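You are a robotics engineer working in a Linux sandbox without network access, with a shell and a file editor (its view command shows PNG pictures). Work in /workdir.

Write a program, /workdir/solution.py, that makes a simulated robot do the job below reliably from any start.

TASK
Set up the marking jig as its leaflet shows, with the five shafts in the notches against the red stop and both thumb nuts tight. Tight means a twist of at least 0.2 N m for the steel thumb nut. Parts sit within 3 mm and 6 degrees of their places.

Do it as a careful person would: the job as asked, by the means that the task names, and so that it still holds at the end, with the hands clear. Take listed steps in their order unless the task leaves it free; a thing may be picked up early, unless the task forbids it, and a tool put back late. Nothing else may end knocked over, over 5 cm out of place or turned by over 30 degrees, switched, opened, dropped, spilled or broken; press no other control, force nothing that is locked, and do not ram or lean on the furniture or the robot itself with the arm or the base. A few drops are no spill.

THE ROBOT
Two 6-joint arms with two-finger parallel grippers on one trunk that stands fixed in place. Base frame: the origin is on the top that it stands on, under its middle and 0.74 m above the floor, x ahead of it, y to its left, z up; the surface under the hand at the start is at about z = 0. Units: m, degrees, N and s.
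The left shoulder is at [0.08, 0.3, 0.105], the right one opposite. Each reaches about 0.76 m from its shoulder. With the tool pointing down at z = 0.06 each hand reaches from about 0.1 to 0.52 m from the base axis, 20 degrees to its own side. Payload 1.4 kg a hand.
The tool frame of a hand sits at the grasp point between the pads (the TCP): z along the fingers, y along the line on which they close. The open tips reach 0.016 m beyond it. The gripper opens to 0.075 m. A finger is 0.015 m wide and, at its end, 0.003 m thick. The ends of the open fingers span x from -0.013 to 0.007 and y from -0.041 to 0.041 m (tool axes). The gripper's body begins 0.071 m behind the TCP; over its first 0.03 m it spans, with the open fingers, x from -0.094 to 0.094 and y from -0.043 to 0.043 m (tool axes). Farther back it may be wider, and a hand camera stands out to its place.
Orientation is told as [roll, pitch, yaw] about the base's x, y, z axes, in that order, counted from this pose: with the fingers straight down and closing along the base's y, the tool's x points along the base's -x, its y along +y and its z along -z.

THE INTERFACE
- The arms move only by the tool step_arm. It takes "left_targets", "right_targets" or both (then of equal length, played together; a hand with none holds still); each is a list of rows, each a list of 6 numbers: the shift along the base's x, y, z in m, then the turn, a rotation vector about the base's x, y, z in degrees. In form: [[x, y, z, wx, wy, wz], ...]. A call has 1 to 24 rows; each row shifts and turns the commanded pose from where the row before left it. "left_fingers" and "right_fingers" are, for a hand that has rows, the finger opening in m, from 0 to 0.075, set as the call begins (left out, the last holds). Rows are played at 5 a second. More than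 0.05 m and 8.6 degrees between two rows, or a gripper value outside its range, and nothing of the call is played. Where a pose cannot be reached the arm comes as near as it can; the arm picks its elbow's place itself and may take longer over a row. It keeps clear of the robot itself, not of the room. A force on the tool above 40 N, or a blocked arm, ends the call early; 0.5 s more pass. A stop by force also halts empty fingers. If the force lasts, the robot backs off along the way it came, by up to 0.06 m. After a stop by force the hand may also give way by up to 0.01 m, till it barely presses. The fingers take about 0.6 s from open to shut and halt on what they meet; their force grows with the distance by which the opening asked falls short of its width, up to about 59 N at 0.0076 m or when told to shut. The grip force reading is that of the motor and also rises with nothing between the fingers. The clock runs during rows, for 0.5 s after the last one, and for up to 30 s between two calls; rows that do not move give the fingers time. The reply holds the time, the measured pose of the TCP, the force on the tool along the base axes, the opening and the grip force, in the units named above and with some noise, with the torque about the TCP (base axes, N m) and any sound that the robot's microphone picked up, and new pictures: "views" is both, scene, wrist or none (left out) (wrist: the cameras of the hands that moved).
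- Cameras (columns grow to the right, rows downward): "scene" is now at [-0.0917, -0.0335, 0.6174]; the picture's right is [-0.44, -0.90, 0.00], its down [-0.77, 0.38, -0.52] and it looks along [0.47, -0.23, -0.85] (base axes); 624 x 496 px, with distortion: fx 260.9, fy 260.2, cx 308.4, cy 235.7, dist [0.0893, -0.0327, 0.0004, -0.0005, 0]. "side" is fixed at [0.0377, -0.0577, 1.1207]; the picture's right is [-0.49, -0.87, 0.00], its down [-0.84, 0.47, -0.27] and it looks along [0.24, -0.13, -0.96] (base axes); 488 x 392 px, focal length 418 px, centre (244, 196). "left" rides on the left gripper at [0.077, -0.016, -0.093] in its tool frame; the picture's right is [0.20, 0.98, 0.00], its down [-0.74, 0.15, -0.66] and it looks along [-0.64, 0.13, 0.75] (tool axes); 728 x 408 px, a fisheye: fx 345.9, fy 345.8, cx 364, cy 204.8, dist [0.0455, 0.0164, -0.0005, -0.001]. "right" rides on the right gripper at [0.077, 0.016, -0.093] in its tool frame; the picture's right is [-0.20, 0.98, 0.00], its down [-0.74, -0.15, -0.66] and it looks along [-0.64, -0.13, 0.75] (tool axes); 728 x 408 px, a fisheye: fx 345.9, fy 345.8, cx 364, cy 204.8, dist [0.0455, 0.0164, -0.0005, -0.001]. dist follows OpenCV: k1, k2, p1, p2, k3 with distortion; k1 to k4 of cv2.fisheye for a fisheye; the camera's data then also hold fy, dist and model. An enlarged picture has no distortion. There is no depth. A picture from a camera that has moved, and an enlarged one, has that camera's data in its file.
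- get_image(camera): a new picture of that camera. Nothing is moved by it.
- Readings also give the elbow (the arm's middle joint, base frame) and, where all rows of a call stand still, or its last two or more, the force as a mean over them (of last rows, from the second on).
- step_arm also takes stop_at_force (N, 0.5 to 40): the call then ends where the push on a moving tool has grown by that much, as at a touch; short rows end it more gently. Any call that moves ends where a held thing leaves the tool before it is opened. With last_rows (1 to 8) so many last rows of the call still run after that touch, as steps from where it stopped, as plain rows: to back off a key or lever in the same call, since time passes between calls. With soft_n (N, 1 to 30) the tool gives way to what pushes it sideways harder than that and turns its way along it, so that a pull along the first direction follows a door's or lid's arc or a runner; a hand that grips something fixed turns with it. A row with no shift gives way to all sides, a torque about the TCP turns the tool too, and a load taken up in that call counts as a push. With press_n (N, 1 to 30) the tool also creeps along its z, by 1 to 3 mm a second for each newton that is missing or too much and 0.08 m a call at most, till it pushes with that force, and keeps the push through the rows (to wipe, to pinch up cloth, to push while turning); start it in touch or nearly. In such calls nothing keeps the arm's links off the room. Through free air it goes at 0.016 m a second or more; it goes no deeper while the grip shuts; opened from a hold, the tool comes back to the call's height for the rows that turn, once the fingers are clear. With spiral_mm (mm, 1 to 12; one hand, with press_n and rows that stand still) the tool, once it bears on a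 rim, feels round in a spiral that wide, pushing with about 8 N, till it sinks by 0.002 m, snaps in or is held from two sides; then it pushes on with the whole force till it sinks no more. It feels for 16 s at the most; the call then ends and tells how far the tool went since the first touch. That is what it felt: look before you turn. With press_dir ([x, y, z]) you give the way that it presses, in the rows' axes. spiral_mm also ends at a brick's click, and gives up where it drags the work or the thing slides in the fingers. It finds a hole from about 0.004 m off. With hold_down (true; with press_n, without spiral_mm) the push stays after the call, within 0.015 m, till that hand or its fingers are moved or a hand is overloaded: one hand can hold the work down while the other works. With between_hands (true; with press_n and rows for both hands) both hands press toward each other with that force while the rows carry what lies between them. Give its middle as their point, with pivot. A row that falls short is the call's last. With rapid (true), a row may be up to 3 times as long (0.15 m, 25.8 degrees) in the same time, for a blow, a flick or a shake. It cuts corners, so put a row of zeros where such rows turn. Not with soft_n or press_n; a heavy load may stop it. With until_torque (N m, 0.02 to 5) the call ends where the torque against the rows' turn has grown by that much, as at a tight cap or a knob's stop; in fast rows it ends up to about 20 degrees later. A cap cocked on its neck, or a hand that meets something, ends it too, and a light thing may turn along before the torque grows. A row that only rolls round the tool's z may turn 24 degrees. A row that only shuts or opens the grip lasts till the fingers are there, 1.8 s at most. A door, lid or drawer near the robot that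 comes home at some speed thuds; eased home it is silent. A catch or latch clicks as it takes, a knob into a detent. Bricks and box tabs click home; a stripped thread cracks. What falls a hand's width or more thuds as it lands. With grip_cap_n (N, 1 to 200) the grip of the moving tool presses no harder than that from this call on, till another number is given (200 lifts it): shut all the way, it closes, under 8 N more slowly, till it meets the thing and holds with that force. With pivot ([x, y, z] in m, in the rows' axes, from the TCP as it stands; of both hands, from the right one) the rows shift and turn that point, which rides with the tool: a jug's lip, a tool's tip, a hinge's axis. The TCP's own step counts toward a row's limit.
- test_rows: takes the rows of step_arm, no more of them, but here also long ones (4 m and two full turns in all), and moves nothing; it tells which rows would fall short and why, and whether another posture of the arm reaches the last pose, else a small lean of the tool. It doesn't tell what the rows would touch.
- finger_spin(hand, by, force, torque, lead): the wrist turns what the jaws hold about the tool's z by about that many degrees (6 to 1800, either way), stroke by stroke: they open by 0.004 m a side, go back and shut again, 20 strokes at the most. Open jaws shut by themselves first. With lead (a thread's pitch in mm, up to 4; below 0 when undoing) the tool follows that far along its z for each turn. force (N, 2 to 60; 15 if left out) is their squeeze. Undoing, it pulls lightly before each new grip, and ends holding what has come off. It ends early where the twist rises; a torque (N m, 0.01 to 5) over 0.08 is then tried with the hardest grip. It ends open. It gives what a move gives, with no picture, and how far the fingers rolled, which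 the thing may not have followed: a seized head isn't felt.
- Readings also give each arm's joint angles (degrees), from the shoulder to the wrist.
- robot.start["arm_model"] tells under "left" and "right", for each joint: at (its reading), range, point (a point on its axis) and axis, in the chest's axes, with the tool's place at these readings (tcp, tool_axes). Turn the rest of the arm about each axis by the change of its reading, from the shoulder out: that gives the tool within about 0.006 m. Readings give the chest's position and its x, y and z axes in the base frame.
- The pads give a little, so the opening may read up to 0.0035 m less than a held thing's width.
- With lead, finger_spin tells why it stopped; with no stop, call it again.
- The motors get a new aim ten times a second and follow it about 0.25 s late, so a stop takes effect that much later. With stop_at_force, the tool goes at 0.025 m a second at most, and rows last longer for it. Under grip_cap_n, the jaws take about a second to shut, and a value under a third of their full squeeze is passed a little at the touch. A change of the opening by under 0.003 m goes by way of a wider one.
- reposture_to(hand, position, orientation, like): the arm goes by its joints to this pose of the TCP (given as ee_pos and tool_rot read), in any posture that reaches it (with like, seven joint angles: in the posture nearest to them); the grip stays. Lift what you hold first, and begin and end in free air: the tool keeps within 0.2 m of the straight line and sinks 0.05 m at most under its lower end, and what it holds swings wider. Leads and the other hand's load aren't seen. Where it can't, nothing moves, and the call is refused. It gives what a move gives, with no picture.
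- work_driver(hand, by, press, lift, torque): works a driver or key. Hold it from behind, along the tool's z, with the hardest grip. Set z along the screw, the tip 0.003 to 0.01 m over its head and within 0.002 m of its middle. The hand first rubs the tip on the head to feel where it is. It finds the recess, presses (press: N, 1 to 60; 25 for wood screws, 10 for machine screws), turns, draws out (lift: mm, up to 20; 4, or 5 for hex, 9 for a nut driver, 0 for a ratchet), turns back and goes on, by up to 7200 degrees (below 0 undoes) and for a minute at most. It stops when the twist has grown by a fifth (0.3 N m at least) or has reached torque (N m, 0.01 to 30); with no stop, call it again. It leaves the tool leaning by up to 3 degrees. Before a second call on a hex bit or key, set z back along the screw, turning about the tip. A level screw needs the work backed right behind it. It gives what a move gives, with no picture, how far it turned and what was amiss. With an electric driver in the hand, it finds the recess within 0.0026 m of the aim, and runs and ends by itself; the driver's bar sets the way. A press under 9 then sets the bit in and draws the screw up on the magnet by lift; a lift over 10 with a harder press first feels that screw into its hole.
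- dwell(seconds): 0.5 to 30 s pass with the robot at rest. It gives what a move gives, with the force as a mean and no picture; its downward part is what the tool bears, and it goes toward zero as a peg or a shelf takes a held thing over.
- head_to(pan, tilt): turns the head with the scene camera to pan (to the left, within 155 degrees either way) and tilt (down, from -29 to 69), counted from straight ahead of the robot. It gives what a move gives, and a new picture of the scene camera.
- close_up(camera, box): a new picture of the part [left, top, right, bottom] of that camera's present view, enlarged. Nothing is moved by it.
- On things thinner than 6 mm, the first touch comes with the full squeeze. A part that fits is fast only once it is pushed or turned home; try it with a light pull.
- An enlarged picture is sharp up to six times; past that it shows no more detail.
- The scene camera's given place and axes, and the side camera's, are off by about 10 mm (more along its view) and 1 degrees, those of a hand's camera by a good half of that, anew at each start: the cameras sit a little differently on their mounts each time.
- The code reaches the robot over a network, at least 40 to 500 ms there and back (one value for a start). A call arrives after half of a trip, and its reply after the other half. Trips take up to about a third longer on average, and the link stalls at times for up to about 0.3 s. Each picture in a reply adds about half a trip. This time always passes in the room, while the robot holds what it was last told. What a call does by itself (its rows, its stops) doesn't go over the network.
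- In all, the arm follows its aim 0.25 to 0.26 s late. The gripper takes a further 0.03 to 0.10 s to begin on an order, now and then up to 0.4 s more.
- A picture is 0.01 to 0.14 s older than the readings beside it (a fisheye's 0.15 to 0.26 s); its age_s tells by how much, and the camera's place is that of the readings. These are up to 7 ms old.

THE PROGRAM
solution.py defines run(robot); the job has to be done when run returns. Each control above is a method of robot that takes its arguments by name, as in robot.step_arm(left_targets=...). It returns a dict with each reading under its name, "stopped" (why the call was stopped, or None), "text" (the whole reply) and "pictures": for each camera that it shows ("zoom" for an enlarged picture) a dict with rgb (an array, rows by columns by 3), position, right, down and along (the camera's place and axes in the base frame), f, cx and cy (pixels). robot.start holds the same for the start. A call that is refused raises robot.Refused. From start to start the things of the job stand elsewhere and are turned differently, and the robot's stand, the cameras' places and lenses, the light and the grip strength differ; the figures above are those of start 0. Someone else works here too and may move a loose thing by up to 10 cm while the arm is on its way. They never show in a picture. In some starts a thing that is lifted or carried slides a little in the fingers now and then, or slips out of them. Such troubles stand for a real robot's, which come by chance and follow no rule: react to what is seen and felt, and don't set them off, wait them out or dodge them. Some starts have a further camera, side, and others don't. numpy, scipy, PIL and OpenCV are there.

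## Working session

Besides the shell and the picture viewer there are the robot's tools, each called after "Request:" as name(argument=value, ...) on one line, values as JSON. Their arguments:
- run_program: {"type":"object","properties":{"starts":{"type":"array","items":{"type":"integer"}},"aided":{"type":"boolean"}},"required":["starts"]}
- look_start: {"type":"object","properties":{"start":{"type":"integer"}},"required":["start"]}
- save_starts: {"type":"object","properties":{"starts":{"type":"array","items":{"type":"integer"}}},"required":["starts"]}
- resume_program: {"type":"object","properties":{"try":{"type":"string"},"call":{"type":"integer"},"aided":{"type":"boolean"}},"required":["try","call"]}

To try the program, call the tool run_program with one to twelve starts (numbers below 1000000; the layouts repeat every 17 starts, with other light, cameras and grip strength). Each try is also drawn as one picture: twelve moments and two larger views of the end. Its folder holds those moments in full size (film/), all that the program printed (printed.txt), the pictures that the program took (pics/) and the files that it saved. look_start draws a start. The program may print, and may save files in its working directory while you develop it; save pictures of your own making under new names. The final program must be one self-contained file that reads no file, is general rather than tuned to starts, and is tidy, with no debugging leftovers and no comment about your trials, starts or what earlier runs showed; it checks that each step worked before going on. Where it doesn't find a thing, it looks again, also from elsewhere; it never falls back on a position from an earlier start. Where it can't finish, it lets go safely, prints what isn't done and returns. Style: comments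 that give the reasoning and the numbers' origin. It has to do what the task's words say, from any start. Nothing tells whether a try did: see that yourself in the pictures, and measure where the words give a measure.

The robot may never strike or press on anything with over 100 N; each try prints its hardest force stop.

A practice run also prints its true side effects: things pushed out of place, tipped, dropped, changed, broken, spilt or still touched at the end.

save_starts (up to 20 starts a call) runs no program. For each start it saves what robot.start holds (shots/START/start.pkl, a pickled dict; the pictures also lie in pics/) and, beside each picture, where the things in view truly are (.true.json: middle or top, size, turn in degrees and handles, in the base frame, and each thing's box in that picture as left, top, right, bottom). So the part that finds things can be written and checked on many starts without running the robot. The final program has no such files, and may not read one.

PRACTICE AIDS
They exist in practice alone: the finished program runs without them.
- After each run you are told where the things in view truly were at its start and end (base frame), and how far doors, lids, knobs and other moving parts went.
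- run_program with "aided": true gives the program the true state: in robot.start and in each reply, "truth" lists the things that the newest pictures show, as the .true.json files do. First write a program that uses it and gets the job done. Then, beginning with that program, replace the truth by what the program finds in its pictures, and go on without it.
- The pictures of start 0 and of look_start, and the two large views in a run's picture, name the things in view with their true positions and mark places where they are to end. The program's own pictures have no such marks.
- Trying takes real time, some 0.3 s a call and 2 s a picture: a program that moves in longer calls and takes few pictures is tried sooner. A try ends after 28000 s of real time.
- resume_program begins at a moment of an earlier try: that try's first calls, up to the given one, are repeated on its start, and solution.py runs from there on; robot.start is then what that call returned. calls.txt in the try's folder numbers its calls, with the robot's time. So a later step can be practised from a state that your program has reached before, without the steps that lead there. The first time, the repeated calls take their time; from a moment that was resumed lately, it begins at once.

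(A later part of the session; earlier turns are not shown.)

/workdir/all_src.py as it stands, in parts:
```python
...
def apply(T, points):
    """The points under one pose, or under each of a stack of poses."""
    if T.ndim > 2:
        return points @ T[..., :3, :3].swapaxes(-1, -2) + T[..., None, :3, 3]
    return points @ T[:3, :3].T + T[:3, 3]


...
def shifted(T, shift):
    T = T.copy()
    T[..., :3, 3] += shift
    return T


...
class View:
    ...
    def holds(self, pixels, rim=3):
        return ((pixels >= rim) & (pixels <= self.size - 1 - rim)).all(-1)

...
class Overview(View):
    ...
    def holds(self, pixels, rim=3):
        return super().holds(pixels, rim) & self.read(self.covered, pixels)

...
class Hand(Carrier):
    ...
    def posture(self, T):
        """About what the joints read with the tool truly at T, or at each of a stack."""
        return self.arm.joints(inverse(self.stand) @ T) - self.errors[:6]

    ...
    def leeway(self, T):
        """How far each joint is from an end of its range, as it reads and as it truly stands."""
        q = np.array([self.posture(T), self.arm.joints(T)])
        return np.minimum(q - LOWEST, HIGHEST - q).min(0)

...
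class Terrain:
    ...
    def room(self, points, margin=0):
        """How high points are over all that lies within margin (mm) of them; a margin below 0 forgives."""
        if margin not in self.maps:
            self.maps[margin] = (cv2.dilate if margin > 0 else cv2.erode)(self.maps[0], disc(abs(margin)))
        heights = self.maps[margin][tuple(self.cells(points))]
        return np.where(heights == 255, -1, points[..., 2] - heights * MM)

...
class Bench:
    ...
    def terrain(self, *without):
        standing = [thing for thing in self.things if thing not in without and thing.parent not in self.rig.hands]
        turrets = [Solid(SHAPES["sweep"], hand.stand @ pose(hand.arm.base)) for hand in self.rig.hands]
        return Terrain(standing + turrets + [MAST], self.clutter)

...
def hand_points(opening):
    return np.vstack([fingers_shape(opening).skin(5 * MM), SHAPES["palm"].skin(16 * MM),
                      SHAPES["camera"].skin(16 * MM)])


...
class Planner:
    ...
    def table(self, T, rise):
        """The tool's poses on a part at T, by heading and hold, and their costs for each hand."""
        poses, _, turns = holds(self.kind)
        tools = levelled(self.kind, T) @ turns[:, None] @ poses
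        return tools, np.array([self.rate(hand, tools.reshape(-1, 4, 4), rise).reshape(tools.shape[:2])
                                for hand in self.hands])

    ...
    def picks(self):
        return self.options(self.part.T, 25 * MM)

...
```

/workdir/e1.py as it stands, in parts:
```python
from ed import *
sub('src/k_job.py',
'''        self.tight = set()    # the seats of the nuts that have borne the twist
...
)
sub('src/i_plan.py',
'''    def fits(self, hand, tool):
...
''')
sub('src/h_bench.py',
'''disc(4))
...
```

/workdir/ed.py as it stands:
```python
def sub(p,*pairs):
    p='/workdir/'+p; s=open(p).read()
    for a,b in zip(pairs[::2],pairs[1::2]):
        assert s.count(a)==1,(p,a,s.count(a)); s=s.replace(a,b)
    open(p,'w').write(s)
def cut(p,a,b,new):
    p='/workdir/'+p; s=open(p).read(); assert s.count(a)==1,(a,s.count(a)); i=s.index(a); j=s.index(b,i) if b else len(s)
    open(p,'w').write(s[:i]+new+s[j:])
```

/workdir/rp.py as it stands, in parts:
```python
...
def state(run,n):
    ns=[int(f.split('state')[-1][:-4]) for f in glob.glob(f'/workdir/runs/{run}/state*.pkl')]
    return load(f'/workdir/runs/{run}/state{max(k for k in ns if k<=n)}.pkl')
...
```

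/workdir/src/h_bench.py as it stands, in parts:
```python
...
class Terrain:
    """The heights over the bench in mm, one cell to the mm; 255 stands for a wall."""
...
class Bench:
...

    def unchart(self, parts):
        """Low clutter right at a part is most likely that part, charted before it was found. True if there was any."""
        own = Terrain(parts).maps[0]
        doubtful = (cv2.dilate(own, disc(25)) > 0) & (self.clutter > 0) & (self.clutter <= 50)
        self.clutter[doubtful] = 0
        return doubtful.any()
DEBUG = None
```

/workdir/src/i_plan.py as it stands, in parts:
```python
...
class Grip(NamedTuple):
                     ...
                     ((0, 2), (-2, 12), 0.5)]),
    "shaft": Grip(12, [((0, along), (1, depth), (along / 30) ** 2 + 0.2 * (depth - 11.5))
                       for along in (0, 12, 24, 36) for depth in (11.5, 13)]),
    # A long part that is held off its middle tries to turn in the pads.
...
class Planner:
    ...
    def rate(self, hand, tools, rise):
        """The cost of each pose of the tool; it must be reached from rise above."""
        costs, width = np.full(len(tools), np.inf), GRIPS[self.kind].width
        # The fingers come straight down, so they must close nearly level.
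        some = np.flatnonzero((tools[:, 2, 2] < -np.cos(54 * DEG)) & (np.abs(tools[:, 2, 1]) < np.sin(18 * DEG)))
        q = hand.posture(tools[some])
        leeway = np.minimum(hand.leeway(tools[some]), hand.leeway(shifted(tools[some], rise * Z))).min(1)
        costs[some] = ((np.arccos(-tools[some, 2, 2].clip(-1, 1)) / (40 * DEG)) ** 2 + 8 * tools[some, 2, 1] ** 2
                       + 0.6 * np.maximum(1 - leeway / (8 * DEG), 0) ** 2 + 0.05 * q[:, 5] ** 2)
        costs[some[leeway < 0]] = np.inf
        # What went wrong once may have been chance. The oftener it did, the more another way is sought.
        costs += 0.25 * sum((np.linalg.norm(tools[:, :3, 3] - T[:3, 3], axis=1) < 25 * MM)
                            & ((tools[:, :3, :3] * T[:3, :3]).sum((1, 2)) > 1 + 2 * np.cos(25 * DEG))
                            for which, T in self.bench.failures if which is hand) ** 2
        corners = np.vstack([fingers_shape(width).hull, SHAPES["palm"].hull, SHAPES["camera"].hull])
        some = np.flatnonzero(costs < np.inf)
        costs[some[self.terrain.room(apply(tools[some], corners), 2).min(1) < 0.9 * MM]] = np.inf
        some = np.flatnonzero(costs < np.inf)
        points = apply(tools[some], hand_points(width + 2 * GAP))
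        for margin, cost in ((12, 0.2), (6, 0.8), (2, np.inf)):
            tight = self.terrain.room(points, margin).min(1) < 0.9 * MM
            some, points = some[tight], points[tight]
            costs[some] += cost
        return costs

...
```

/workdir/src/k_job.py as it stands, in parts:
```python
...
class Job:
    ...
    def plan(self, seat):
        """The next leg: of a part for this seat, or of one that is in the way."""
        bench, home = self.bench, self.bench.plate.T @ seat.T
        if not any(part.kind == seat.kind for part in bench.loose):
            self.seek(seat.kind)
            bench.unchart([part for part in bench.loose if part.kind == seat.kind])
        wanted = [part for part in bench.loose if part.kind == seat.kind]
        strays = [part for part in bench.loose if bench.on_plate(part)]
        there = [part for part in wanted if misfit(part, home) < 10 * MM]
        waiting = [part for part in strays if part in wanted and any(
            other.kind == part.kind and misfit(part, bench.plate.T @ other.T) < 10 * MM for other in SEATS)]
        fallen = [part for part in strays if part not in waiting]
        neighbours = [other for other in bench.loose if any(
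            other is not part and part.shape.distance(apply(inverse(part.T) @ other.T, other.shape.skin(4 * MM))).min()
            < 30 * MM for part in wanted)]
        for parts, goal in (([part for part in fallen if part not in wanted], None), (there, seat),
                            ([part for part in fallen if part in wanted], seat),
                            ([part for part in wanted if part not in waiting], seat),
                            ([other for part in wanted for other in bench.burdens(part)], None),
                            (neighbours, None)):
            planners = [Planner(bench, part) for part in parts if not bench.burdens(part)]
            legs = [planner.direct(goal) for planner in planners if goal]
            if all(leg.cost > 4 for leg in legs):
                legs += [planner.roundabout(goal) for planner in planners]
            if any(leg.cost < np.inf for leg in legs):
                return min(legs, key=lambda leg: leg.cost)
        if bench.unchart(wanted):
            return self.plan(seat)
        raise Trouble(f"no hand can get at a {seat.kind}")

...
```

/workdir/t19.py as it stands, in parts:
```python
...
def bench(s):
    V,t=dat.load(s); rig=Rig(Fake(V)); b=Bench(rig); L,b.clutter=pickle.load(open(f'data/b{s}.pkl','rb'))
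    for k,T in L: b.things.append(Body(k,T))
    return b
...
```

View /workdir/v/m2.png

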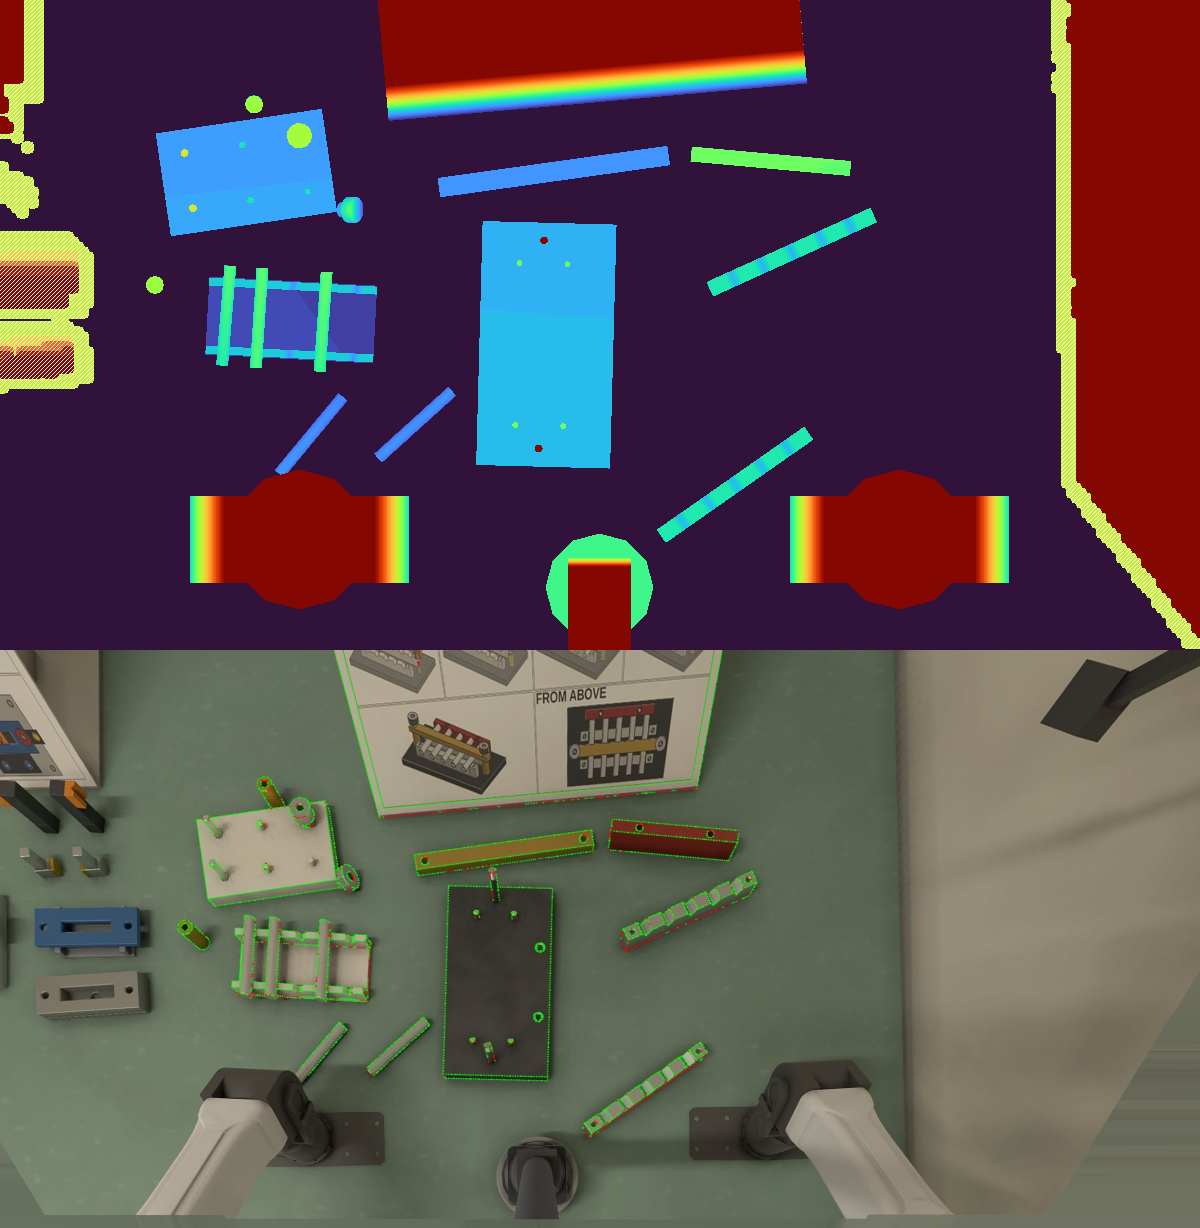

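View /workdir/v/m1.png

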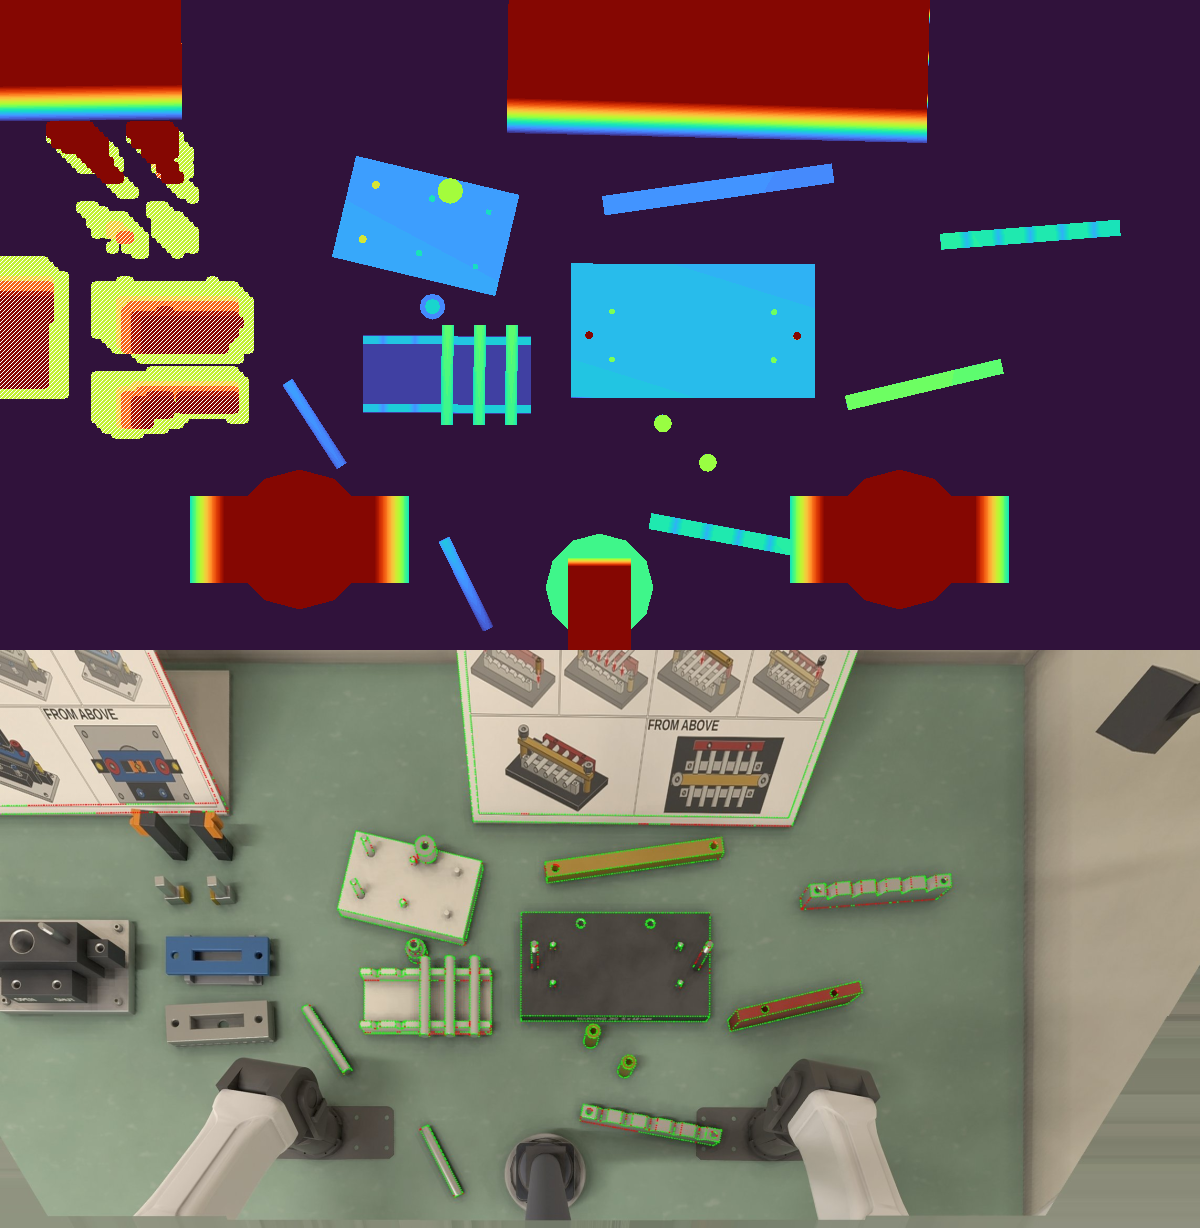

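```bash
cd /workdir && cat > t38.py <<'E'
from rp import *
import sys
for run in sys.argv[1:]:
  job=state(run,21); b=job.bench
  for part in b.all('shaft'):
    P=Planner(b,part); c=P.picks[0]+holds('shaft')[1]
    print(run,np.round(part.at*1e3),c.min(1))
    if c.min()<np.inf: continue
    tools,_=P.table(part.T,.025); tools=tools.reshape(-1,4,4)
    tools=tools[(tools[:,2,2]<-np.cos(65*DEG))&(abs(tools[:,2,1])<.3)]
    for h in job.rig.hands:
        lee=np.minimum(h.leeway(tools),h.leeway(shifted(tools,.025*Z))); pts=apply(tools,hand_points(22)); room=P.terrain.room(pts,2)
        bad=(room<.9*MM).sum(1)
        sc=np.minimum(lee.min(1)/DEG,0)-bad*.5
        for i in np.argsort(-sc)[:4]:
            w=room[i]<.9*MM
            print('  ',h.name,'tilt',round(np.degrees(np.arccos(-tools[i,2,2]))),'q',np.round(h.posture(tools[i])/DEG),'lee',np.round(lee[i].min()/DEG,1),lee[i].argmin(),'bad',bad[i],np.round(pts[i][w][:1]*1e3),np.round(hand_points(22)[w][:1]*1e3))
E
OMP_NUM_THREADS=1 python3 t38.py 015_start4 015_start10; cat runs/016_start4/printed.txt | cut -c1-130 | head -30; cat runs/017_start4/printed.txt | cut -c1-200 | head -40
```

```text
015_start4 [164. 288.   6.] [inf inf]
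   left tilt 23 q [-25.   7. 132.  63.   6. -13.] lee 14.2 3 bad 5 [[113. 276. 118.]] [[ 96. -42. -69.]]
   left tilt 16 q [-25.   2. 134.  60.   4. -14.] lee 17.6 3 bad 7 [[112. 277. 110.]] [[ 96. -42. -69.]]
   left tilt 27 q [-16.  12. 128.  67.  -4. -27.] lee 11.0 3 bad 8 [[191. 278.  -2.]] [[-4. 11. 16.]]
   left tilt 31 q [-26.  15. 128.  67.   7. -12.] lee 10.8 3 bad 8 [[178. 263.   1.]] [[ -4. -11.  16.]]
   right tilt 34 q [74. 54. 54. 46. 22. 65.] lee 9.2 2 bad 5 [[189. 256.  -2.]] [[ 7. 11. 16.]]
   right tilt 41 q [74. 53. 57. 40. 29. 64.] lee 12.5 2 bad 7 [[170. 272.  -3.]] [[ 7. 11. 16.]]
   right tilt 41 q [71. 51. 61. 39. 30. 66.] lee 17.1 2 bad 8 [[188. 257.  -3.]] [[ 7. 11. 16.]]
   right tilt 41 q [73. 52. 59. 39. 30. 65.] lee 15.0 2 bad 8 [[179. 264.  -3.]] [[ 7. 11. 16.]]
015_start4 [175. 184.   6.] [0.19 0.65]
015_start4 [281. 340.  21.] [ 0. inf]
015_start4 [278. 276.  20.] [ 0. inf]
015_start4 [284. 373.  19.] [0.19  inf]
015_start10 [176. 285.   6.] [inf inf]
   left tilt 16 q [  0.  -0. 133.  60.   9.  35.] lee 17.2 3 bad 5 [[217. 297.   0.]] [[ -4. -14.  16.]]
   left tilt 15 q [ -4.  -7. 137.  57.  13.  38.] lee 19.9 3 bad 7 [[208. 291.   1.]] [[  7. -14.  16.]]
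   left tilt 16 q [ -1.  -2. 135.  61.   9.  37.] lee 16.8 3 bad 10 [[205. 293.   1.]] [[ -4. -11.  16.]]
   left tilt 20 q [  4.   6. 129.  64.   6.  32.] lee 14.1 3 bad 10 [[215. 299.   0.]] [[ -4. -11.  16.]]
   right tilt 18 q [ 79.  64.  36.  63.   3. 132.] lee -15.4 2 bad 25 [[197. 287.   0.]] [[-4. 11. 16.]]
   right tilt 16 q [ 70.  77.  14.  85.  15. -36.] lee -26.2 2 bad 5 [[217. 297.   0.]] [[ -4. -14.  16.]]
   right tilt 16 q [ 75.  74.  14.  86.  15. 139.] lee -26.2 2 bad 5 [[217. 297.   0.]] [[ 7. 14. 16.]]
   right tilt 22 q [ 80.  59.  48.  51.  -2. 131.] lee -14.4 5 bad 29 [[207. 294.   0.]] [[-4. 11. 16.]]
015_start10 [ 15. 134.   6.] [0.03 0.06]
015_start10 [225. 120.  20.] [0.23 0.32]
015_start10 [225.  88.  20.] [0.23 0.26]
015_start10 [224. 152.  20.] [0.22 0.4 ]
[0.4  0.3  0.11]
0.1735 0.175 -49 [-48. -11. 139.  49.  -0.  -1.] {'stopped': None, 'text': "left hand would fall short: row 9, 10 (row 9: the arm 
0.1735 0.175 -20 [-43. -11. 140.  49.   1.  23.] {'stopped': None, 'text': 'every row is in reach', 'every row is in reach': ''}
0.1735 0.175 -80 [-53. -12. 140.  49.  -1. -27.] {'stopped': None, 'text': 'every row is in reach', 'every row is in reach': ''}
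0.19 0.3 0 [  0. -21. 146.  52.  -0.   0.] {'stopped': None, 'text': "left hand would fall short: row 3, 4, 5, 6, 7, 8, 9, 10 (row
0.16 0.3 0 [  0. -29. 151.  56.  -0.   0.] {'stopped': None, 'text': "left hand would fall short: row 1, 2, 3, 4, 5, 6, 7, 8, 9, 1
0.22 0.3 0 [  0. -13. 141.  49.  -0.   0.] {'stopped': None, 'text': "left hand would fall short: row 7, 8, 9, 10 (row 7: the arm 
```

```bash
cd /workdir && python3 - <<'E'
from ed import *
sub('src/i_plan.py',
'''    "shaft": Grip(12, [((0, along), (1, depth), (along / 30) ** 2 + 0.2 * (depth - 11.5))
                       for along in (0, 12, 24, 36) for depth in (11.5, 13)]),''',
'''    "shaft": Grip(12, [((0, along), pad, (along / 30) ** 2 + cost) for along in (0, 12, 24, 36)
                       for pad, cost in (((1, 11.5), 0), ((1, 13), 0.3), ((-2, 13), 0.6))]),''')
E
OMP_NUM_THREADS=1 python3 t38.py 015_start4 015_start10;  OMP_NUM_THREADS=1 python3 t30.py 015_start4 015_start10
```

```text
015_start4 [164. 288.   6.] [3.63  inf]
015_start4 [175. 184.   6.] [0.19 0.65]
015_start4 [281. 340.  21.] [ 0. inf]
015_start4 [278. 276.  20.] [ 0. inf]
015_start4 [284. 373.  19.] [0.19  inf]
015_start10 [176. 285.   6.] [inf inf]
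   left tilt 16 q [ -0.  -1. 133.  61.   9.  35.] lee 17.0 3 bad 5 [[214. 295.   1.]] [[ -4. -14.  16.]]
   left tilt 16 q [  0.  -0. 133.  60.   9.  35.] lee 17.2 3 bad 5 [[217. 297.   0.]] [[ -4. -14.  16.]]
   left tilt 15 q [ -4.  -7. 137.  57.  13.  38.] lee 19.9 3 bad 7 [[208. 291.   1.]] [[  7. -14.  16.]]
   left tilt 20 q [  3.   6. 129.  64.   6.  33.] lee 13.9 3 bad 7 [[214. 295.   0.]] [[ -4. -14.  16.]]
   right tilt 22 q [ 80.  59.  47.  52.  -2. 132.] lee -14.6 5 bad 25 [[211. 293.   0.]] [[-4. 14. 16.]]
   right tilt 18 q [ 79.  64.  36.  63.   3. 132.] lee -15.4 2 bad 25 [[197. 287.   0.]] [[-4. 11. 16.]]
   right tilt 16 q [ 70.  77.  14.  85.  15. -36.] lee -26.2 2 bad 5 [[214. 295.   1.]] [[ -4. -14.  16.]]
   right tilt 16 q [ 70.  77.  14.  85.  15. -36.] lee -26.2 2 bad 5 [[217. 297.   0.]] [[ -4. -14.  16.]]
015_start10 [ 15. 134.   6.] [0.03 0.06]
015_start10 [225. 120.  20.] [0.23 0.32]
015_start10 [225.  88.  20.] [0.23 0.26]
015_start10 [224. 152.  20.] [0.22 0.4 ]
015_start4 dowel: l0.0(0,0) | dowel: l0.0(0,0) | stop: r0.1(0,0) | rail: r0.3(0,0) | rail: r0.1(0,0) | sleeve: l0.3(8,8) | sleeve: l0.2(1,0) | shaft: l0.2(1,0) | shaft: l0.2(1,0) | shaft: l0.2(2,0) | shaft: l0.8(7,8) | shaft: l6.5(31,30)>90 l0.3(0,0) | bar: l0.1(0,0) | nut: l0.1(7,7) Sl0/180 | nut: l1.3(29,30) Sl0/180 7
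015_start10 dowel: l0.1(7,7) | dowel: l0.5(15,15) | stop: r0.1(0,0) | rail: r0.3(1,0) | rail: l0.3(8,7) | sleeve: l0.2(0,0) | sleeve: r0.3(8,7) | shaft: l0.3(2,7) | shaft: l0.5(1,0) | shaft: r0.5(1,0) | shaft: r0.4(9,7) | shaft: FAIL(no hand can get at a shaft pick [np.float64(inf)] seat 0.2136644850181217) | bar: r0.1(0,0) | nut: l0.0(1,0) Sr0/180 | nut: l5.6(37,38)>104 l1.1(28,30) Sr0/180 19
```

```bash
cd /workdir && cat > t39.py <<'E'
from rp import *
job=state('015_start10',21); b=job.bench; part=b.all('shaft')[0]; P=Planner(b,part); h=job.rig.hands[0]
tools,_=P.table(part.T,.025); tools=tools.reshape(-1,4,4)
tools=tools[(tools[:,2,2]<-np.cos(60*DEG))&(abs(tools[:,2,1])<.05)]
lee=np.minimum(h.leeway(tools),h.leeway(shifted(tools,.025*Z))); pts=apply(tools,hand_points(22)); room=P.terrain.room(pts,2); bad=(room<.9*MM).sum(1)
sc=np.minimum(lee.min(1)/DEG,0)-bad*.5
for i in np.argsort(-sc)[:12]:
    w=room[i]<.9*MM
    print('tilt',round(np.degrees(np.arccos(-tools[i,2,2]))),np.round(tools[i,:3,3]*1e3),'q',np.round(h.posture(tools[i])/DEG),'lee',np.round(lee[i].min()/DEG,1),lee[i].argmin(),'bad',bad[i],np.round(pts[i][w][[0,-1]]*1e3).tolist(),np.round(hand_points(22)[w][[0,-1]]*1e3).tolist())
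E
OMP_NUM_THREADS=1 python3 t39.py
```

```text
tilt 6 [208. 306.  20.] q [ 11.  -8. 138.  55.  -2.  22.] lee 22.1 3 bad 19 [[269.0, 399.0, 76.0], [110.0, 293.0, 98.0]] [[-96.0, 45.0, -66.0], [96.0, 42.0, -69.0]]
tilt 6 [208. 306.  18.] q [ 11.  -8. 138.  55.  -2.  22.] lee 22.5 3 bad 20 [[269.0, 399.0, 75.0], [110.0, 293.0, 97.0]] [[-96.0, 45.0, -66.0], [96.0, 42.0, -69.0]]
tilt 21 [198. 299.  20.] q [ 14.   5. 132.  62.  -7.  18.] lee 15.2 3 bad 21 [[269.0, 399.0, 47.0], [120.0, 299.0, 118.0]] [[-96.0, 45.0, -66.0], [96.0, 42.0, -69.0]]
tilt 13 [197. 299.  20.] q [ 12.  -3. 137.  59.  -5.  21.] lee 18.4 3 bad 22 [[263.0, 395.0, 62.0], [108.0, 292.0, 109.0]] [[-96.0, 45.0, -66.0], [96.0, 42.0, -69.0]]
tilt 21 [190. 294.  18.] q [ 13.   3. 134.  62.  -7.  19.] lee 15.6 3 bad 22 [[261.0, 394.0, 46.0], [113.0, 294.0, 117.0]] [[-96.0, 45.0, -66.0], [96.0, 42.0, -69.0]]
tilt 21 [188. 293.  19.] q [ 13.   3. 135.  62.  -7.  19.] lee 15.4 3 bad 22 [[258.0, 392.0, 47.0], [110.0, 293.0, 118.0]] [[-96.0, 45.0, -66.0], [96.0, 42.0, -69.0]]
tilt 13 [207. 305.  20.] q [ 13.  -1. 134.  59.  -4.  20.] lee 18.5 3 bad 22 [[248.0, 375.0, 67.0], [119.0, 298.0, 109.0]] [[-60.0, 36.0, -62.0], [96.0, 42.0, -69.0]]
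tilt 13 [199. 300.  19.] q [ 12.  -3. 136.  59.  -5.  20.] lee 18.7 3 bad 22 [[266.0, 397.0, 62.0], [111.0, 293.0, 108.0]] [[-96.0, 45.0, -66.0], [96.0, 42.0, -69.0]]
tilt 6 [205. 304.  20.] q [ 11.  -9. 139.  55.  -2.  22.] lee 21.9 3 bad 22 [[266.0, 397.0, 76.0], [108.0, 291.0, 98.0]] [[-96.0, 45.0, -66.0], [96.0, 42.0, -69.0]]
tilt 13 [199. 300.  18.] q [ 12.  -2. 136.  58.  -5.  20.] lee 19.0 3 bad 22 [[265.0, 397.0, 60.0], [111.0, 293.0, 107.0]] [[-96.0, 45.0, -66.0], [96.0, 42.0, -69.0]]
tilt 21 [158. 273.  18.] q [  9.  -5. 142.  62.  -8.  23.] lee 15.4 3 bad 22 [[246.0, 384.0, 102.0], [80.0, 273.0, 117.0]] [[-96.0, 45.0, -126.0], [96.0, 42.0, -69.0]]
tilt 21 [200. 301.  19.] q [ 14.   6. 132.  62.  -7.  18.] lee 15.4 3 bad 24 [[246.0, 374.0, 55.0], [123.0, 301.0, 117.0]] [[-60.0, 36.0, -62.0], [96.0, 42.0, -69.0]]
```

```bash
cd /workdir && python3 - <<'E'
from ed import *
sub('src/i_plan.py','''((1, 13), 0.3), ((-2, 13), 0.6))]),''','''((1, 13), 0.3), ((-2, 13), 0.6), ((4, 13), 0.6))]),''')
E
OMP_NUM_THREADS=1 python3 t38.py 015_start4 015_start10; sed -i 's/h=job.rig.hands\[0\]/h=job.rig.hands[1]/' t39.py; OMP_NUM_THREADS=1 python3 t39.py | head -6
```

```text
015_start4 [164. 288.   6.] [3.63  inf]
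015_start4 [175. 184.   6.] [0.19 0.65]
015_start4 [281. 340.  21.] [ 0. inf]
015_start4 [278. 276.  20.] [ 0. inf]
015_start4 [284. 373.  19.] [0.19  inf]
015_start10 [176. 285.   6.] [inf inf]
   left tilt 15 q [ -3.  -6. 137.  57.  13.  37.] lee 20.1 3 bad 5 [[211. 293.   1.]] [[  7. -14.  16.]]
   left tilt 16 q [ -0.  -1. 133.  61.   9.  35.] lee 17.0 3 bad 5 [[214. 295.   1.]] [[ -4. -14.  16.]]
   left tilt 16 q [  0.  -0. 133.  60.   9.  35.] lee 17.2 3 bad 5 [[217. 297.   0.]] [[ -4. -14.  16.]]
   left tilt 16 q [  1.   0. 132.  60.   9.  34.] lee 17.3 3 bad 6 [[218. 301.   1.]] [[ -4. -11.  16.]]
   right tilt 22 q [ 80.  59.  47.  52.  -2. 132.] lee -14.6 5 bad 25 [[211. 293.   0.]] [[-4. 14. 16.]]
   right tilt 18 q [ 79.  64.  36.  63.   3. 132.] lee -15.4 2 bad 25 [[197. 287.   0.]] [[-4. 11. 16.]]
   right tilt 35 q [ 79.  57.  48.  42. -13. -46.] lee 2.4 2 bad 57 [[190. 283.  -0.]] [[  7. -11.  16.]]
   right tilt 16 q [ 70.  77.  14.  85.  15. -36.] lee -26.2 2 bad 5 [[214. 295.   1.]] [[ -4. -14.  16.]]
015_start10 [ 15. 134.   6.] [0.03 0.06]
015_start10 [225. 120.  20.] [0.23 0.32]
015_start10 [225.  88.  20.] [0.23 0.26]
015_start10 [224. 152.  20.] [0.22 0.4 ]
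tilt 6 [208. 306.  20.] q [ 73.  77.  14.  94.   4. -40.] lee -26.2 2 bad 19 [[269.0, 399.0, 76.0], [110.0, 293.0, 98.0]] [[-96.0, 45.0, -66.0], [96.0, 42.0, -69.0]]
tilt 21 [206. 305.  21.] q [ 75.  76.  14. 106.  14. 140.] lee -26.2 2 bad 19 [[126.0, 307.0, 116.0], [287.0, 390.0, 51.0]] [[-96.0, -45.0, -66.0], [96.0, -28.0, -69.0]]
tilt 21 [209. 306.  20.] q [ 75.  76.  14. 106.  14. 140.] lee -26.2 2 bad 20 [[129.0, 308.0, 115.0], [297.0, 380.0, 50.0]] [[-96.0, -45.0, -66.0], [96.0, -14.0, -69.0]]
tilt 6 [208. 306.  18.] q [ 73.  77.  14.  93.   4. -40.] lee -26.2 2 bad 20 [[269.0, 399.0, 75.0], [110.0, 293.0, 97.0]] [[-96.0, 45.0, -66.0], [96.0, 42.0, -69.0]]
tilt 21 [211. 308.  19.] q [ 75.  76.  14. 106.  14. 140.] lee -26.2 2 bad 20 [[284.0, 405.0, 49.0], [299.0, 382.0, 49.0]] [[96.0, -42.0, -69.0], [96.0, -14.0, -69.0]]
tilt 21 [208. 306.  18.] q [ 75.  76.  14. 106.  14. 140.] lee -26.2 2 bad 21 [[128.0, 308.0, 114.0], [297.0, 380.0, 49.0]] [[-96.0, -45.0, -66.0], [96.0, -14.0, -69.0]]
```

```bash
cd /workdir && python3 - <<'E'
from ed import *
sub('src/i_plan.py','''((1, 13), 0.3), ((-2, 13), 0.6), ((4, 13), 0.6))]),''','''((1, 13), 0.3), ((-2, 13.5), 0.7))]),''',
'''        costs[some[self.terrain.room(apply(tools[some], corners), 2).min(1) < 0.9 * MM]] = np.inf
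''','''        costs[some[self.terrain.room(apply(tools[some], corners), 2).min(1) < -0.5 * MM]] = np.inf
''',
'''        for margin, cost in ((12, 0.2), (6, 0.8), (2, np.inf)):
            tight = self.terrain.room(points, margin).min(1) < 0.9 * MM
''','''        # As a last resort the tips may graze what lies under them, since the arm is soft.
        for margin, height, cost in ((12, 0.9, 0.2), (6, 0.9, 0.8), (2, 0.9, 3), (2, -0.5, np.inf)):
            tight = self.terrain.room(points, margin).min(1) < height * MM
''')
E
OMP_NUM_THREADS=1 python3 t38.py 015_start4 015_start10;  OMP_NUM_THREADS=1 python3 t30.py 015_start4 015_start10
```

```text
015_start4 [164. 288.   6.] [3.73  inf]
015_start4 [175. 184.   6.] [0.19 0.65]
015_start4 [281. 340.  21.] [ 0. inf]
015_start4 [278. 276.  20.] [ 0. inf]
015_start4 [284. 373.  19.] [0.19  inf]
015_start10 [176. 285.   6.] [inf inf]
   left tilt 16 q [ -0.  -1. 133.  61.   9.  35.] lee 16.9 3 bad 3 [[258. 368.  89.]] [[-73.  45. -66.]]
   left tilt 16 q [  0.  -0. 133.  60.   9.  35.] lee 17.2 3 bad 5 [[217. 297.   0.]] [[ -4. -14.  16.]]
   left tilt 20 q [  3.   6. 129.  64.   6.  33.] lee 13.8 3 bad 6 [[214. 295.   1.]] [[ -4. -14.  16.]]
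   left tilt 15 q [ -4.  -7. 137.  58.  13.  38.] lee 19.6 3 bad 7 [[111. 266.  95.]] [[ 96.  42. -69.]]
   right tilt 22 q [ 80.  59.  47.  52.  -2. 132.] lee -14.6 5 bad 24 [[211. 293.   1.]] [[-4. 14. 16.]]
   right tilt 16 q [ 70.  77.  14.  85.  15. -36.] lee -26.2 2 bad 3 [[258. 368.  89.]] [[-73.  45. -66.]]
   right tilt 18 q [ 79.  64.  36.  63.   3. 132.] lee -15.4 2 bad 25 [[197. 287.   0.]] [[-4. 11. 16.]]
   right tilt 16 q [ 75.  74.  14.  86.  15. 139.] lee -26.2 2 bad 5 [[217. 297.   0.]] [[ 7. 14. 16.]]
015_start10 [ 15. 134.   6.] [0.03 0.06]
015_start10 [225. 120.  20.] [0.23 0.32]
015_start10 [225.  88.  20.] [0.23 0.26]
015_start10 [224. 152.  20.] [0.22 0.4 ]
015_start4 dowel: l0.0(0,0) | dowel: l0.0(0,0) | stop: r0.1(0,0) | rail: r0.3(0,0) | rail: r0.1(0,0) | sleeve: l0.3(8,8) | sleeve: l0.2(1,0) | shaft: l0.2(1,0) | shaft: l0.2(1,0) | shaft: l0.2(2,0) | shaft: l0.8(7,8) | shaft: l6.6(31,30)>90 l0.3(0,0) | bar: l0.1(0,0) | nut: l0.1(7,7) Sl0/180 | nut: l1.3(29,30) Sl0/180 13
015_start10 dowel: l0.1(7,7) | dowel: l0.5(15,15) | stop: r0.1(0,0) | rail: r0.3(1,0) | rail: l0.3(8,7) | sleeve: l0.2(0,0) | sleeve: r0.3(8,7) | shaft: l0.3(2,7) | shaft: l0.5(1,0) | shaft: r0.5(1,0) | shaft: r0.4(9,7) | shaft: FAIL(no hand can get at a shaft pick [np.float64(inf)] seat 0.2136644850181217) | bar: r0.1(0,0) | nut: l0.0(1,0) Sr0/180 | nut: l5.6(37,38)>104 l1.1(28,30) Sr0/180 25
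```

```bash
cd /workdir && python3 - <<'E'
from ed import *
cut('src/h_bench.py','    def unchart(self, parts):','DEBUG = None','''    def embolden(self, parts):
        """The chart errs on the safe side. Where that leaves no way to these parts, it is cut down a step.

        Low clutter right at a part is most likely that part. False if nothing is left to cut.
        """
        away = cv2.distanceTransform((Terrain(parts).maps[0] == 0).astype(np.uint8), cv2.DIST_L2, 5)
        own = (away < 25) & (self.clutter > 0) & (self.clutter <= 35)
        tall = (away < 130) & (self.clutter > 45) & (self.clutter < 255)
        self.clutter[own] = 0
        self.clutter[tall] = np.maximum(0.7 * self.clutter[tall], 45)
        return own.any() or tall.any()
''')
sub('src/k_job.py','''            bench.unchart([part for part in bench.loose if part.kind == seat.kind])
''','','bench.unchart(wanted)','bench.embolden(wanted)')
E
OMP_NUM_THREADS=1 python3 t30.py 015_start10
```

```text
015_start10 dowel: l0.1(7,7) | dowel: l0.5(15,15) | stop: r0.1(0,0) | rail: r0.3(1,0) | rail: l0.3(8,7) | sleeve: l0.2(0,0) | sleeve: r0.3(8,7) | shaft: l0.3(2,7) | shaft: l0.5(1,0) | shaft: r0.5(1,0) | shaft: r0.4(9,7) | shaft: l8.5(20,15)>90 r0.2(0,0) | bar: r0.1(0,0) | nut: l0.0(1,0) Sr0/180 | nut: l5.6(37,38)>104 l1.1(28,30) Sr0/180 27
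```

Request:
run_program(starts=[35,36,37,38], aided=true)

```text
start 35: the program ran to its end; ended at 632 s after 487 calls; force stops 0; side effects: none; picture: runs/018_start35/film.png
truly, at the start (base frame, m): jig plate middle [0.383, -0.01, 0.033], turned 179.0 degrees; locating dowel middle [0.394, 0.365, 0.021], turned -87.0 degrees; brass sleeve middle [0.349, 0.131, 0.016], turned -150.0 degrees; notched rail middle [0.07, -0.155, 0.011], turned 165.0 degrees; locating dowel middle [0.449, 0.367, 0.021], turned -87.0 degrees; brass sleeve middle [0.517, 0.293, 0.016], turned 12.0 degrees; notched rail middle [0.305, -0.206, 0.011], turned 50.0 degrees; red stop middle [0.49, -0.185, 0.014], turned -84.0 degrees; clamp bar middle [0.183, 0.054, 0.006], turned -108.0 degrees; steel shaft middle [0.303, 0.361, 0.02], turned -100.0 degrees; steel shaft middle [0.294, 0.446, 0.006], turned -20.0 degrees; steel shaft middle [0.291, 0.298, 0.02], turned -100.0 degrees; steel shaft middle [0.286, 0.267, 0.02], turned -100.0 degrees; steel shaft middle [0.159, 0.246, 0.006], turned -171.0 degrees; steel thumb nut middle [0.324, 0.191, 0.01], turned -178.0 degrees; steel thumb nut middle [0.448, 0.181, 0.01], turned 167.0 degrees
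truly, at the end (base frame, m): jig plate middle [0.383, -0.01, 0.033], turned 179.0 degrees; locating dowel middle [0.426, -0.065, 0.022], turned -148.0 degrees; brass sleeve middle [0.487, -0.007, 0.032], turned -104.0 degrees; notched rail middle [0.384, 0.019, 0.027], turned -1.0 degrees; locating dowel middle [0.336, -0.063, 0.022], turned 167.0 degrees; brass sleeve middle [0.279, -0.002, 0.032], turned -166.0 degrees; notched rail middle [0.382, -0.029, 0.027], turned -1.0 degrees; red stop middle [0.381, -0.064, 0.03], turned 179.0 degrees; clamp bar middle [0.183, 0.054, 0.006], turned -108.0 degrees; steel shaft middle [0.447, -0.008, 0.04], turned 178.0 degrees; steel shaft middle [0.351, -0.006, 0.04], turned 178.0 degrees; steel shaft middle [0.383, -0.006, 0.04], turned 178.0 degrees; steel shaft middle [0.415, -0.007, 0.04], turned 178.0 degrees; steel shaft middle [0.159, 0.246, 0.006], turned -171.0 degrees; steel thumb nut middle [0.324, 0.191, 0.01], turned -178.0 degrees; steel thumb nut middle [0.448, 0.181, 0.01], turned 167.0 degrees
At the stop: the stop is held up over the jig.
At the shaft: the shaft is not where it was.
At the shaft: no hand can get at a shaft.
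At the shaft: no hand can get at a shaft.
At the shaft: no hand can get at a shaft.
At the shaft: no hand can get at a shaft.
At the shaft: no hand can get at a shaft.
At the shaft: no hand can get at a shaft.
At the shaft: no hand can get at a shaft.
Not done: 1 x shaft.
Not done: 1 x bar.
Not done: 2 x nut.
undone ['shaft', 'bar', 'nut', 'nut']

start 36: the program ran to its end; ended at 1566 s after 842 calls; force stops 0; side effects: none; picture: runs/018_start36/film.png
truly, at the start (base frame, m): jig plate middle [0.325, -0.14, 0.033], turned -90.0 degrees; locating dowel middle [0.392, 0.163, 0.021], turned -90.0 degrees; brass sleeve middle [0.456, -0.085, 0.016], turned -23.0 degrees; notched rail middle [0.177, -0.208, 0.011], turned 115.0 degrees; locating dowel middle [0.448, 0.163, 0.021], turned -90.0 degrees; brass sleeve middle [0.509, 0.218, 0.016], turned 93.0 degrees; notched rail middle [0.201, -0.474, 0.011], turned 103.0 degrees; red stop middle [0.435, -0.396, 0.014], turned 110.0 degrees; clamp bar middle [0.441, -0.14, 0.006], turned 99.0 degrees; steel shaft middle [0.089, 0.067, 0.006], turned -1.0 degrees; steel shaft middle [0.182, 0.238, 0.006], turned -93.0 degrees; steel shaft middle [0.293, 0.1, 0.02], turned -95.0 degrees; steel shaft middle [0.29, 0.068, 0.02], turned -95.0 degrees; steel shaft middle [0.287, 0.036, 0.02], turned -95.0 degrees; steel thumb nut middle [0.381, 0.039, 0.024], turned 57.0 degrees; steel thumb nut middle [0.488, -0.029, 0.01], turned 55.0 degrees
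truly, at the end (base frame, m): jig plate middle [0.325, -0.14, 0.033], turned -90.0 degrees; locating dowel middle [0.378, -0.095, 0.022], turned -79.0 degrees; brass sleeve middle [0.32, -0.036, 0.032], turned -60.0 degrees; notched rail middle [0.296, -0.14, 0.027], turned 90.0 degrees; locating dowel middle [0.378, -0.185, 0.022], turned -124.0 degrees; brass sleeve middle [0.321, -0.244, 0.032], turned -41.0 degrees; notched rail middle [0.344, -0.14, 0.027], turned -90.0 degrees; red stop middle [0.379, -0.14, 0.03], turned -90.0 degrees; clamp bar middle [0.32, -0.141, 0.051], turned 90.0 degrees; steel shaft middle [0.321, -0.076, 0.039], turned -90.0 degrees; steel shaft middle [0.321, -0.204, 0.039], turned 90.0 degrees; steel shaft middle [0.321, -0.172, 0.039], turned -90.0 degrees; steel shaft middle [0.321, -0.14, 0.039], turned -90.0 degrees; steel shaft middle [0.321, -0.108, 0.039], turned -90.0 degrees; steel thumb nut middle [0.32, -0.036, 0.067], turned -53.0 degrees; steel thumb nut middle [0.32, -0.244, 0.067], turned 66.0 degrees
At the nut: the move was stopped: stopped in row 6 (right hand): the arm was blocked; the commanded pose is now the measured one.
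The jig is set up and both nuts are tight.
undone []

start 37: the program ran to its end; ended at 1460 s after 755 calls; force stops 0; side effects: none; picture: runs/018_start37/film.png
truly, at the start (base frame, m): jig plate middle [0.325, 0.06, 0.033], turned -90.0 degrees; locating dowel middle [0.406, 0.352, 0.021], turned -90.0 degrees; brass sleeve middle [0.331, 0.217, 0.016], turned 122.0 degrees; notched rail middle [0.198, -0.213, 0.011], turned 46.0 degrees; locating dowel middle [0.462, 0.352, 0.021], turned -90.0 degrees; notched rail middle [0.305, -0.228, 0.011], turned -87.0 degrees; red stop middle [0.381, -0.224, 0.014], turned -98.0 degrees; clamp bar middle [0.452, -0.012, 0.006], turned -92.0 degrees; steel shaft middle [0.346, 0.347, 0.006], turned -173.0 degrees; steel shaft middle [0.28, 0.337, 0.02], turned -90.0 degrees; steel shaft middle [0.232, 0.305, 0.018], turned 93.0 degrees; steel shaft middle [0.28, 0.273, 0.02], turned -90.0 degrees; steel shaft middle [0.198, 0.071, 0.006], turned -139.0 degrees; steel thumb nut middle [0.389, 0.252, 0.024], turned 170.0 degrees; steel thumb nut middle [0.492, 0.19, 0.011], turned -105.0 degrees; peg board middle [0.435, 0.294, 0.011], turned -90.0 degrees
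truly, at the end (base frame, m): jig plate middle [0.325, 0.06, 0.033], turned -90.0 degrees; locating dowel middle [0.379, 0.105, 0.022], turned -124.0 degrees; brass sleeve middle [0.321, -0.044, 0.032], turned 148.0 degrees; notched rail middle [0.296, 0.06, 0.027], turned -90.0 degrees; locating dowel middle [0.379, 0.015, 0.022], turned -146.0 degrees; brass sleeve middle [0.32, 0.164, 0.032], turned 50.0 degrees; notched rail middle [0.344, 0.06, 0.027], turned -90.0 degrees; red stop middle [0.379, 0.06, 0.03], turned -90.0 degrees; clamp bar middle [0.32, 0.061, 0.051], turned -90.0 degrees; steel shaft middle [0.322, 0.028, 0.039], turned 90.0 degrees; steel shaft middle [0.322, 0.06, 0.039], turned -90.0 degrees; steel shaft middle [0.322, -0.004, 0.039], turned 90.0 degrees; steel shaft middle [0.322, 0.124, 0.039], turned -90.0 degrees; steel shaft middle [0.322, 0.092, 0.039], turned -90.0 degrees; steel thumb nut middle [0.32, 0.164, 0.067], turned 135.0 degrees; steel thumb nut middle [0.32, -0.044, 0.067], turned -93.0 degrees
The jig is set up and both nuts are tight.
undone []

start 38: the program ran to its end; ended at 1361 s after 691 calls; force stops 0; side effects: none; picture: runs/018_start38/film.png
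truly, at the start (base frame, m): jig plate middle [0.257, 0.047, 0.033], turned 178.0 degrees; locating dowel middle [0.398, 0.398, 0.021], turned -82.0 degrees; brass sleeve middle [0.502, 0.336, 0.016], turned -37.0 degrees; notched rail middle [0.346, -0.199, 0.011], turned 113.0 degrees; locating dowel middle [0.453, 0.405, 0.021], turned -82.0 degrees; brass sleeve middle [0.322, 0.437, 0.016], turned -153.0 degrees; notched rail middle [0.114, -0.139, 0.011], turned -56.0 degrees; red stop middle [0.438, -0.18, 0.014], turned -96.0 degrees; clamp bar middle [0.431, 0.037, 0.006], turned -83.0 degrees; steel shaft middle [0.29, 0.365, 0.02], turned -94.0 degrees; steel shaft middle [0.288, 0.333, 0.02], turned -94.0 degrees; steel shaft middle [0.169, 0.283, 0.006], turned 49.0 degrees; steel shaft middle [0.283, 0.269, 0.02], turned -94.0 degrees; steel shaft middle [0.178, 0.179, 0.006], turned -139.0 degrees; steel thumb nut middle [0.395, 0.243, 0.011], turned 149.0 degrees; steel thumb nut middle [0.469, 0.29, 0.024], turned 98.0 degrees
truly, at the end (base frame, m): jig plate middle [0.257, 0.047, 0.033], turned 178.0 degrees; locating dowel middle [0.299, -0.008, 0.022], turned -148.0 degrees; brass sleeve middle [0.153, 0.056, 0.032], turned 165.0 degrees; notched rail middle [0.258, 0.076, 0.027], turned 178.0 degrees; locating dowel middle [0.209, -0.005, 0.022], turned -148.0 degrees; brass sleeve middle [0.361, 0.048, 0.032], turned 94.0 degrees; notched rail middle [0.256, 0.028, 0.027], turned 178.0 degrees; red stop middle [0.254, -0.007, 0.03], turned 178.0 degrees; clamp bar middle [0.257, 0.052, 0.051], turned -3.0 degrees; steel shaft middle [0.257, 0.051, 0.039], turned 178.0 degrees; steel shaft middle [0.289, 0.05, 0.039], turned 178.0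 degrees; steel shaft middle [0.193, 0.053, 0.039], turned 178.0 degrees; steel shaft middle [0.321, 0.048, 0.039], turned 178.0 degrees; steel shaft middle [0.225, 0.052, 0.039], turned 178.0 degrees; steel thumb nut middle [0.392, 0.195, 0.011], turned 99.0 degrees; steel thumb nut middle [0.361, 0.048, 0.067], turned 38.0 degrees
At the nut: the fingers are 0 mm apart on the nut.
At the nut: the nut is not where it was.
At the nut: no hand can get at a nut.
Not done: 1 x nut.
undone ['nut']
```

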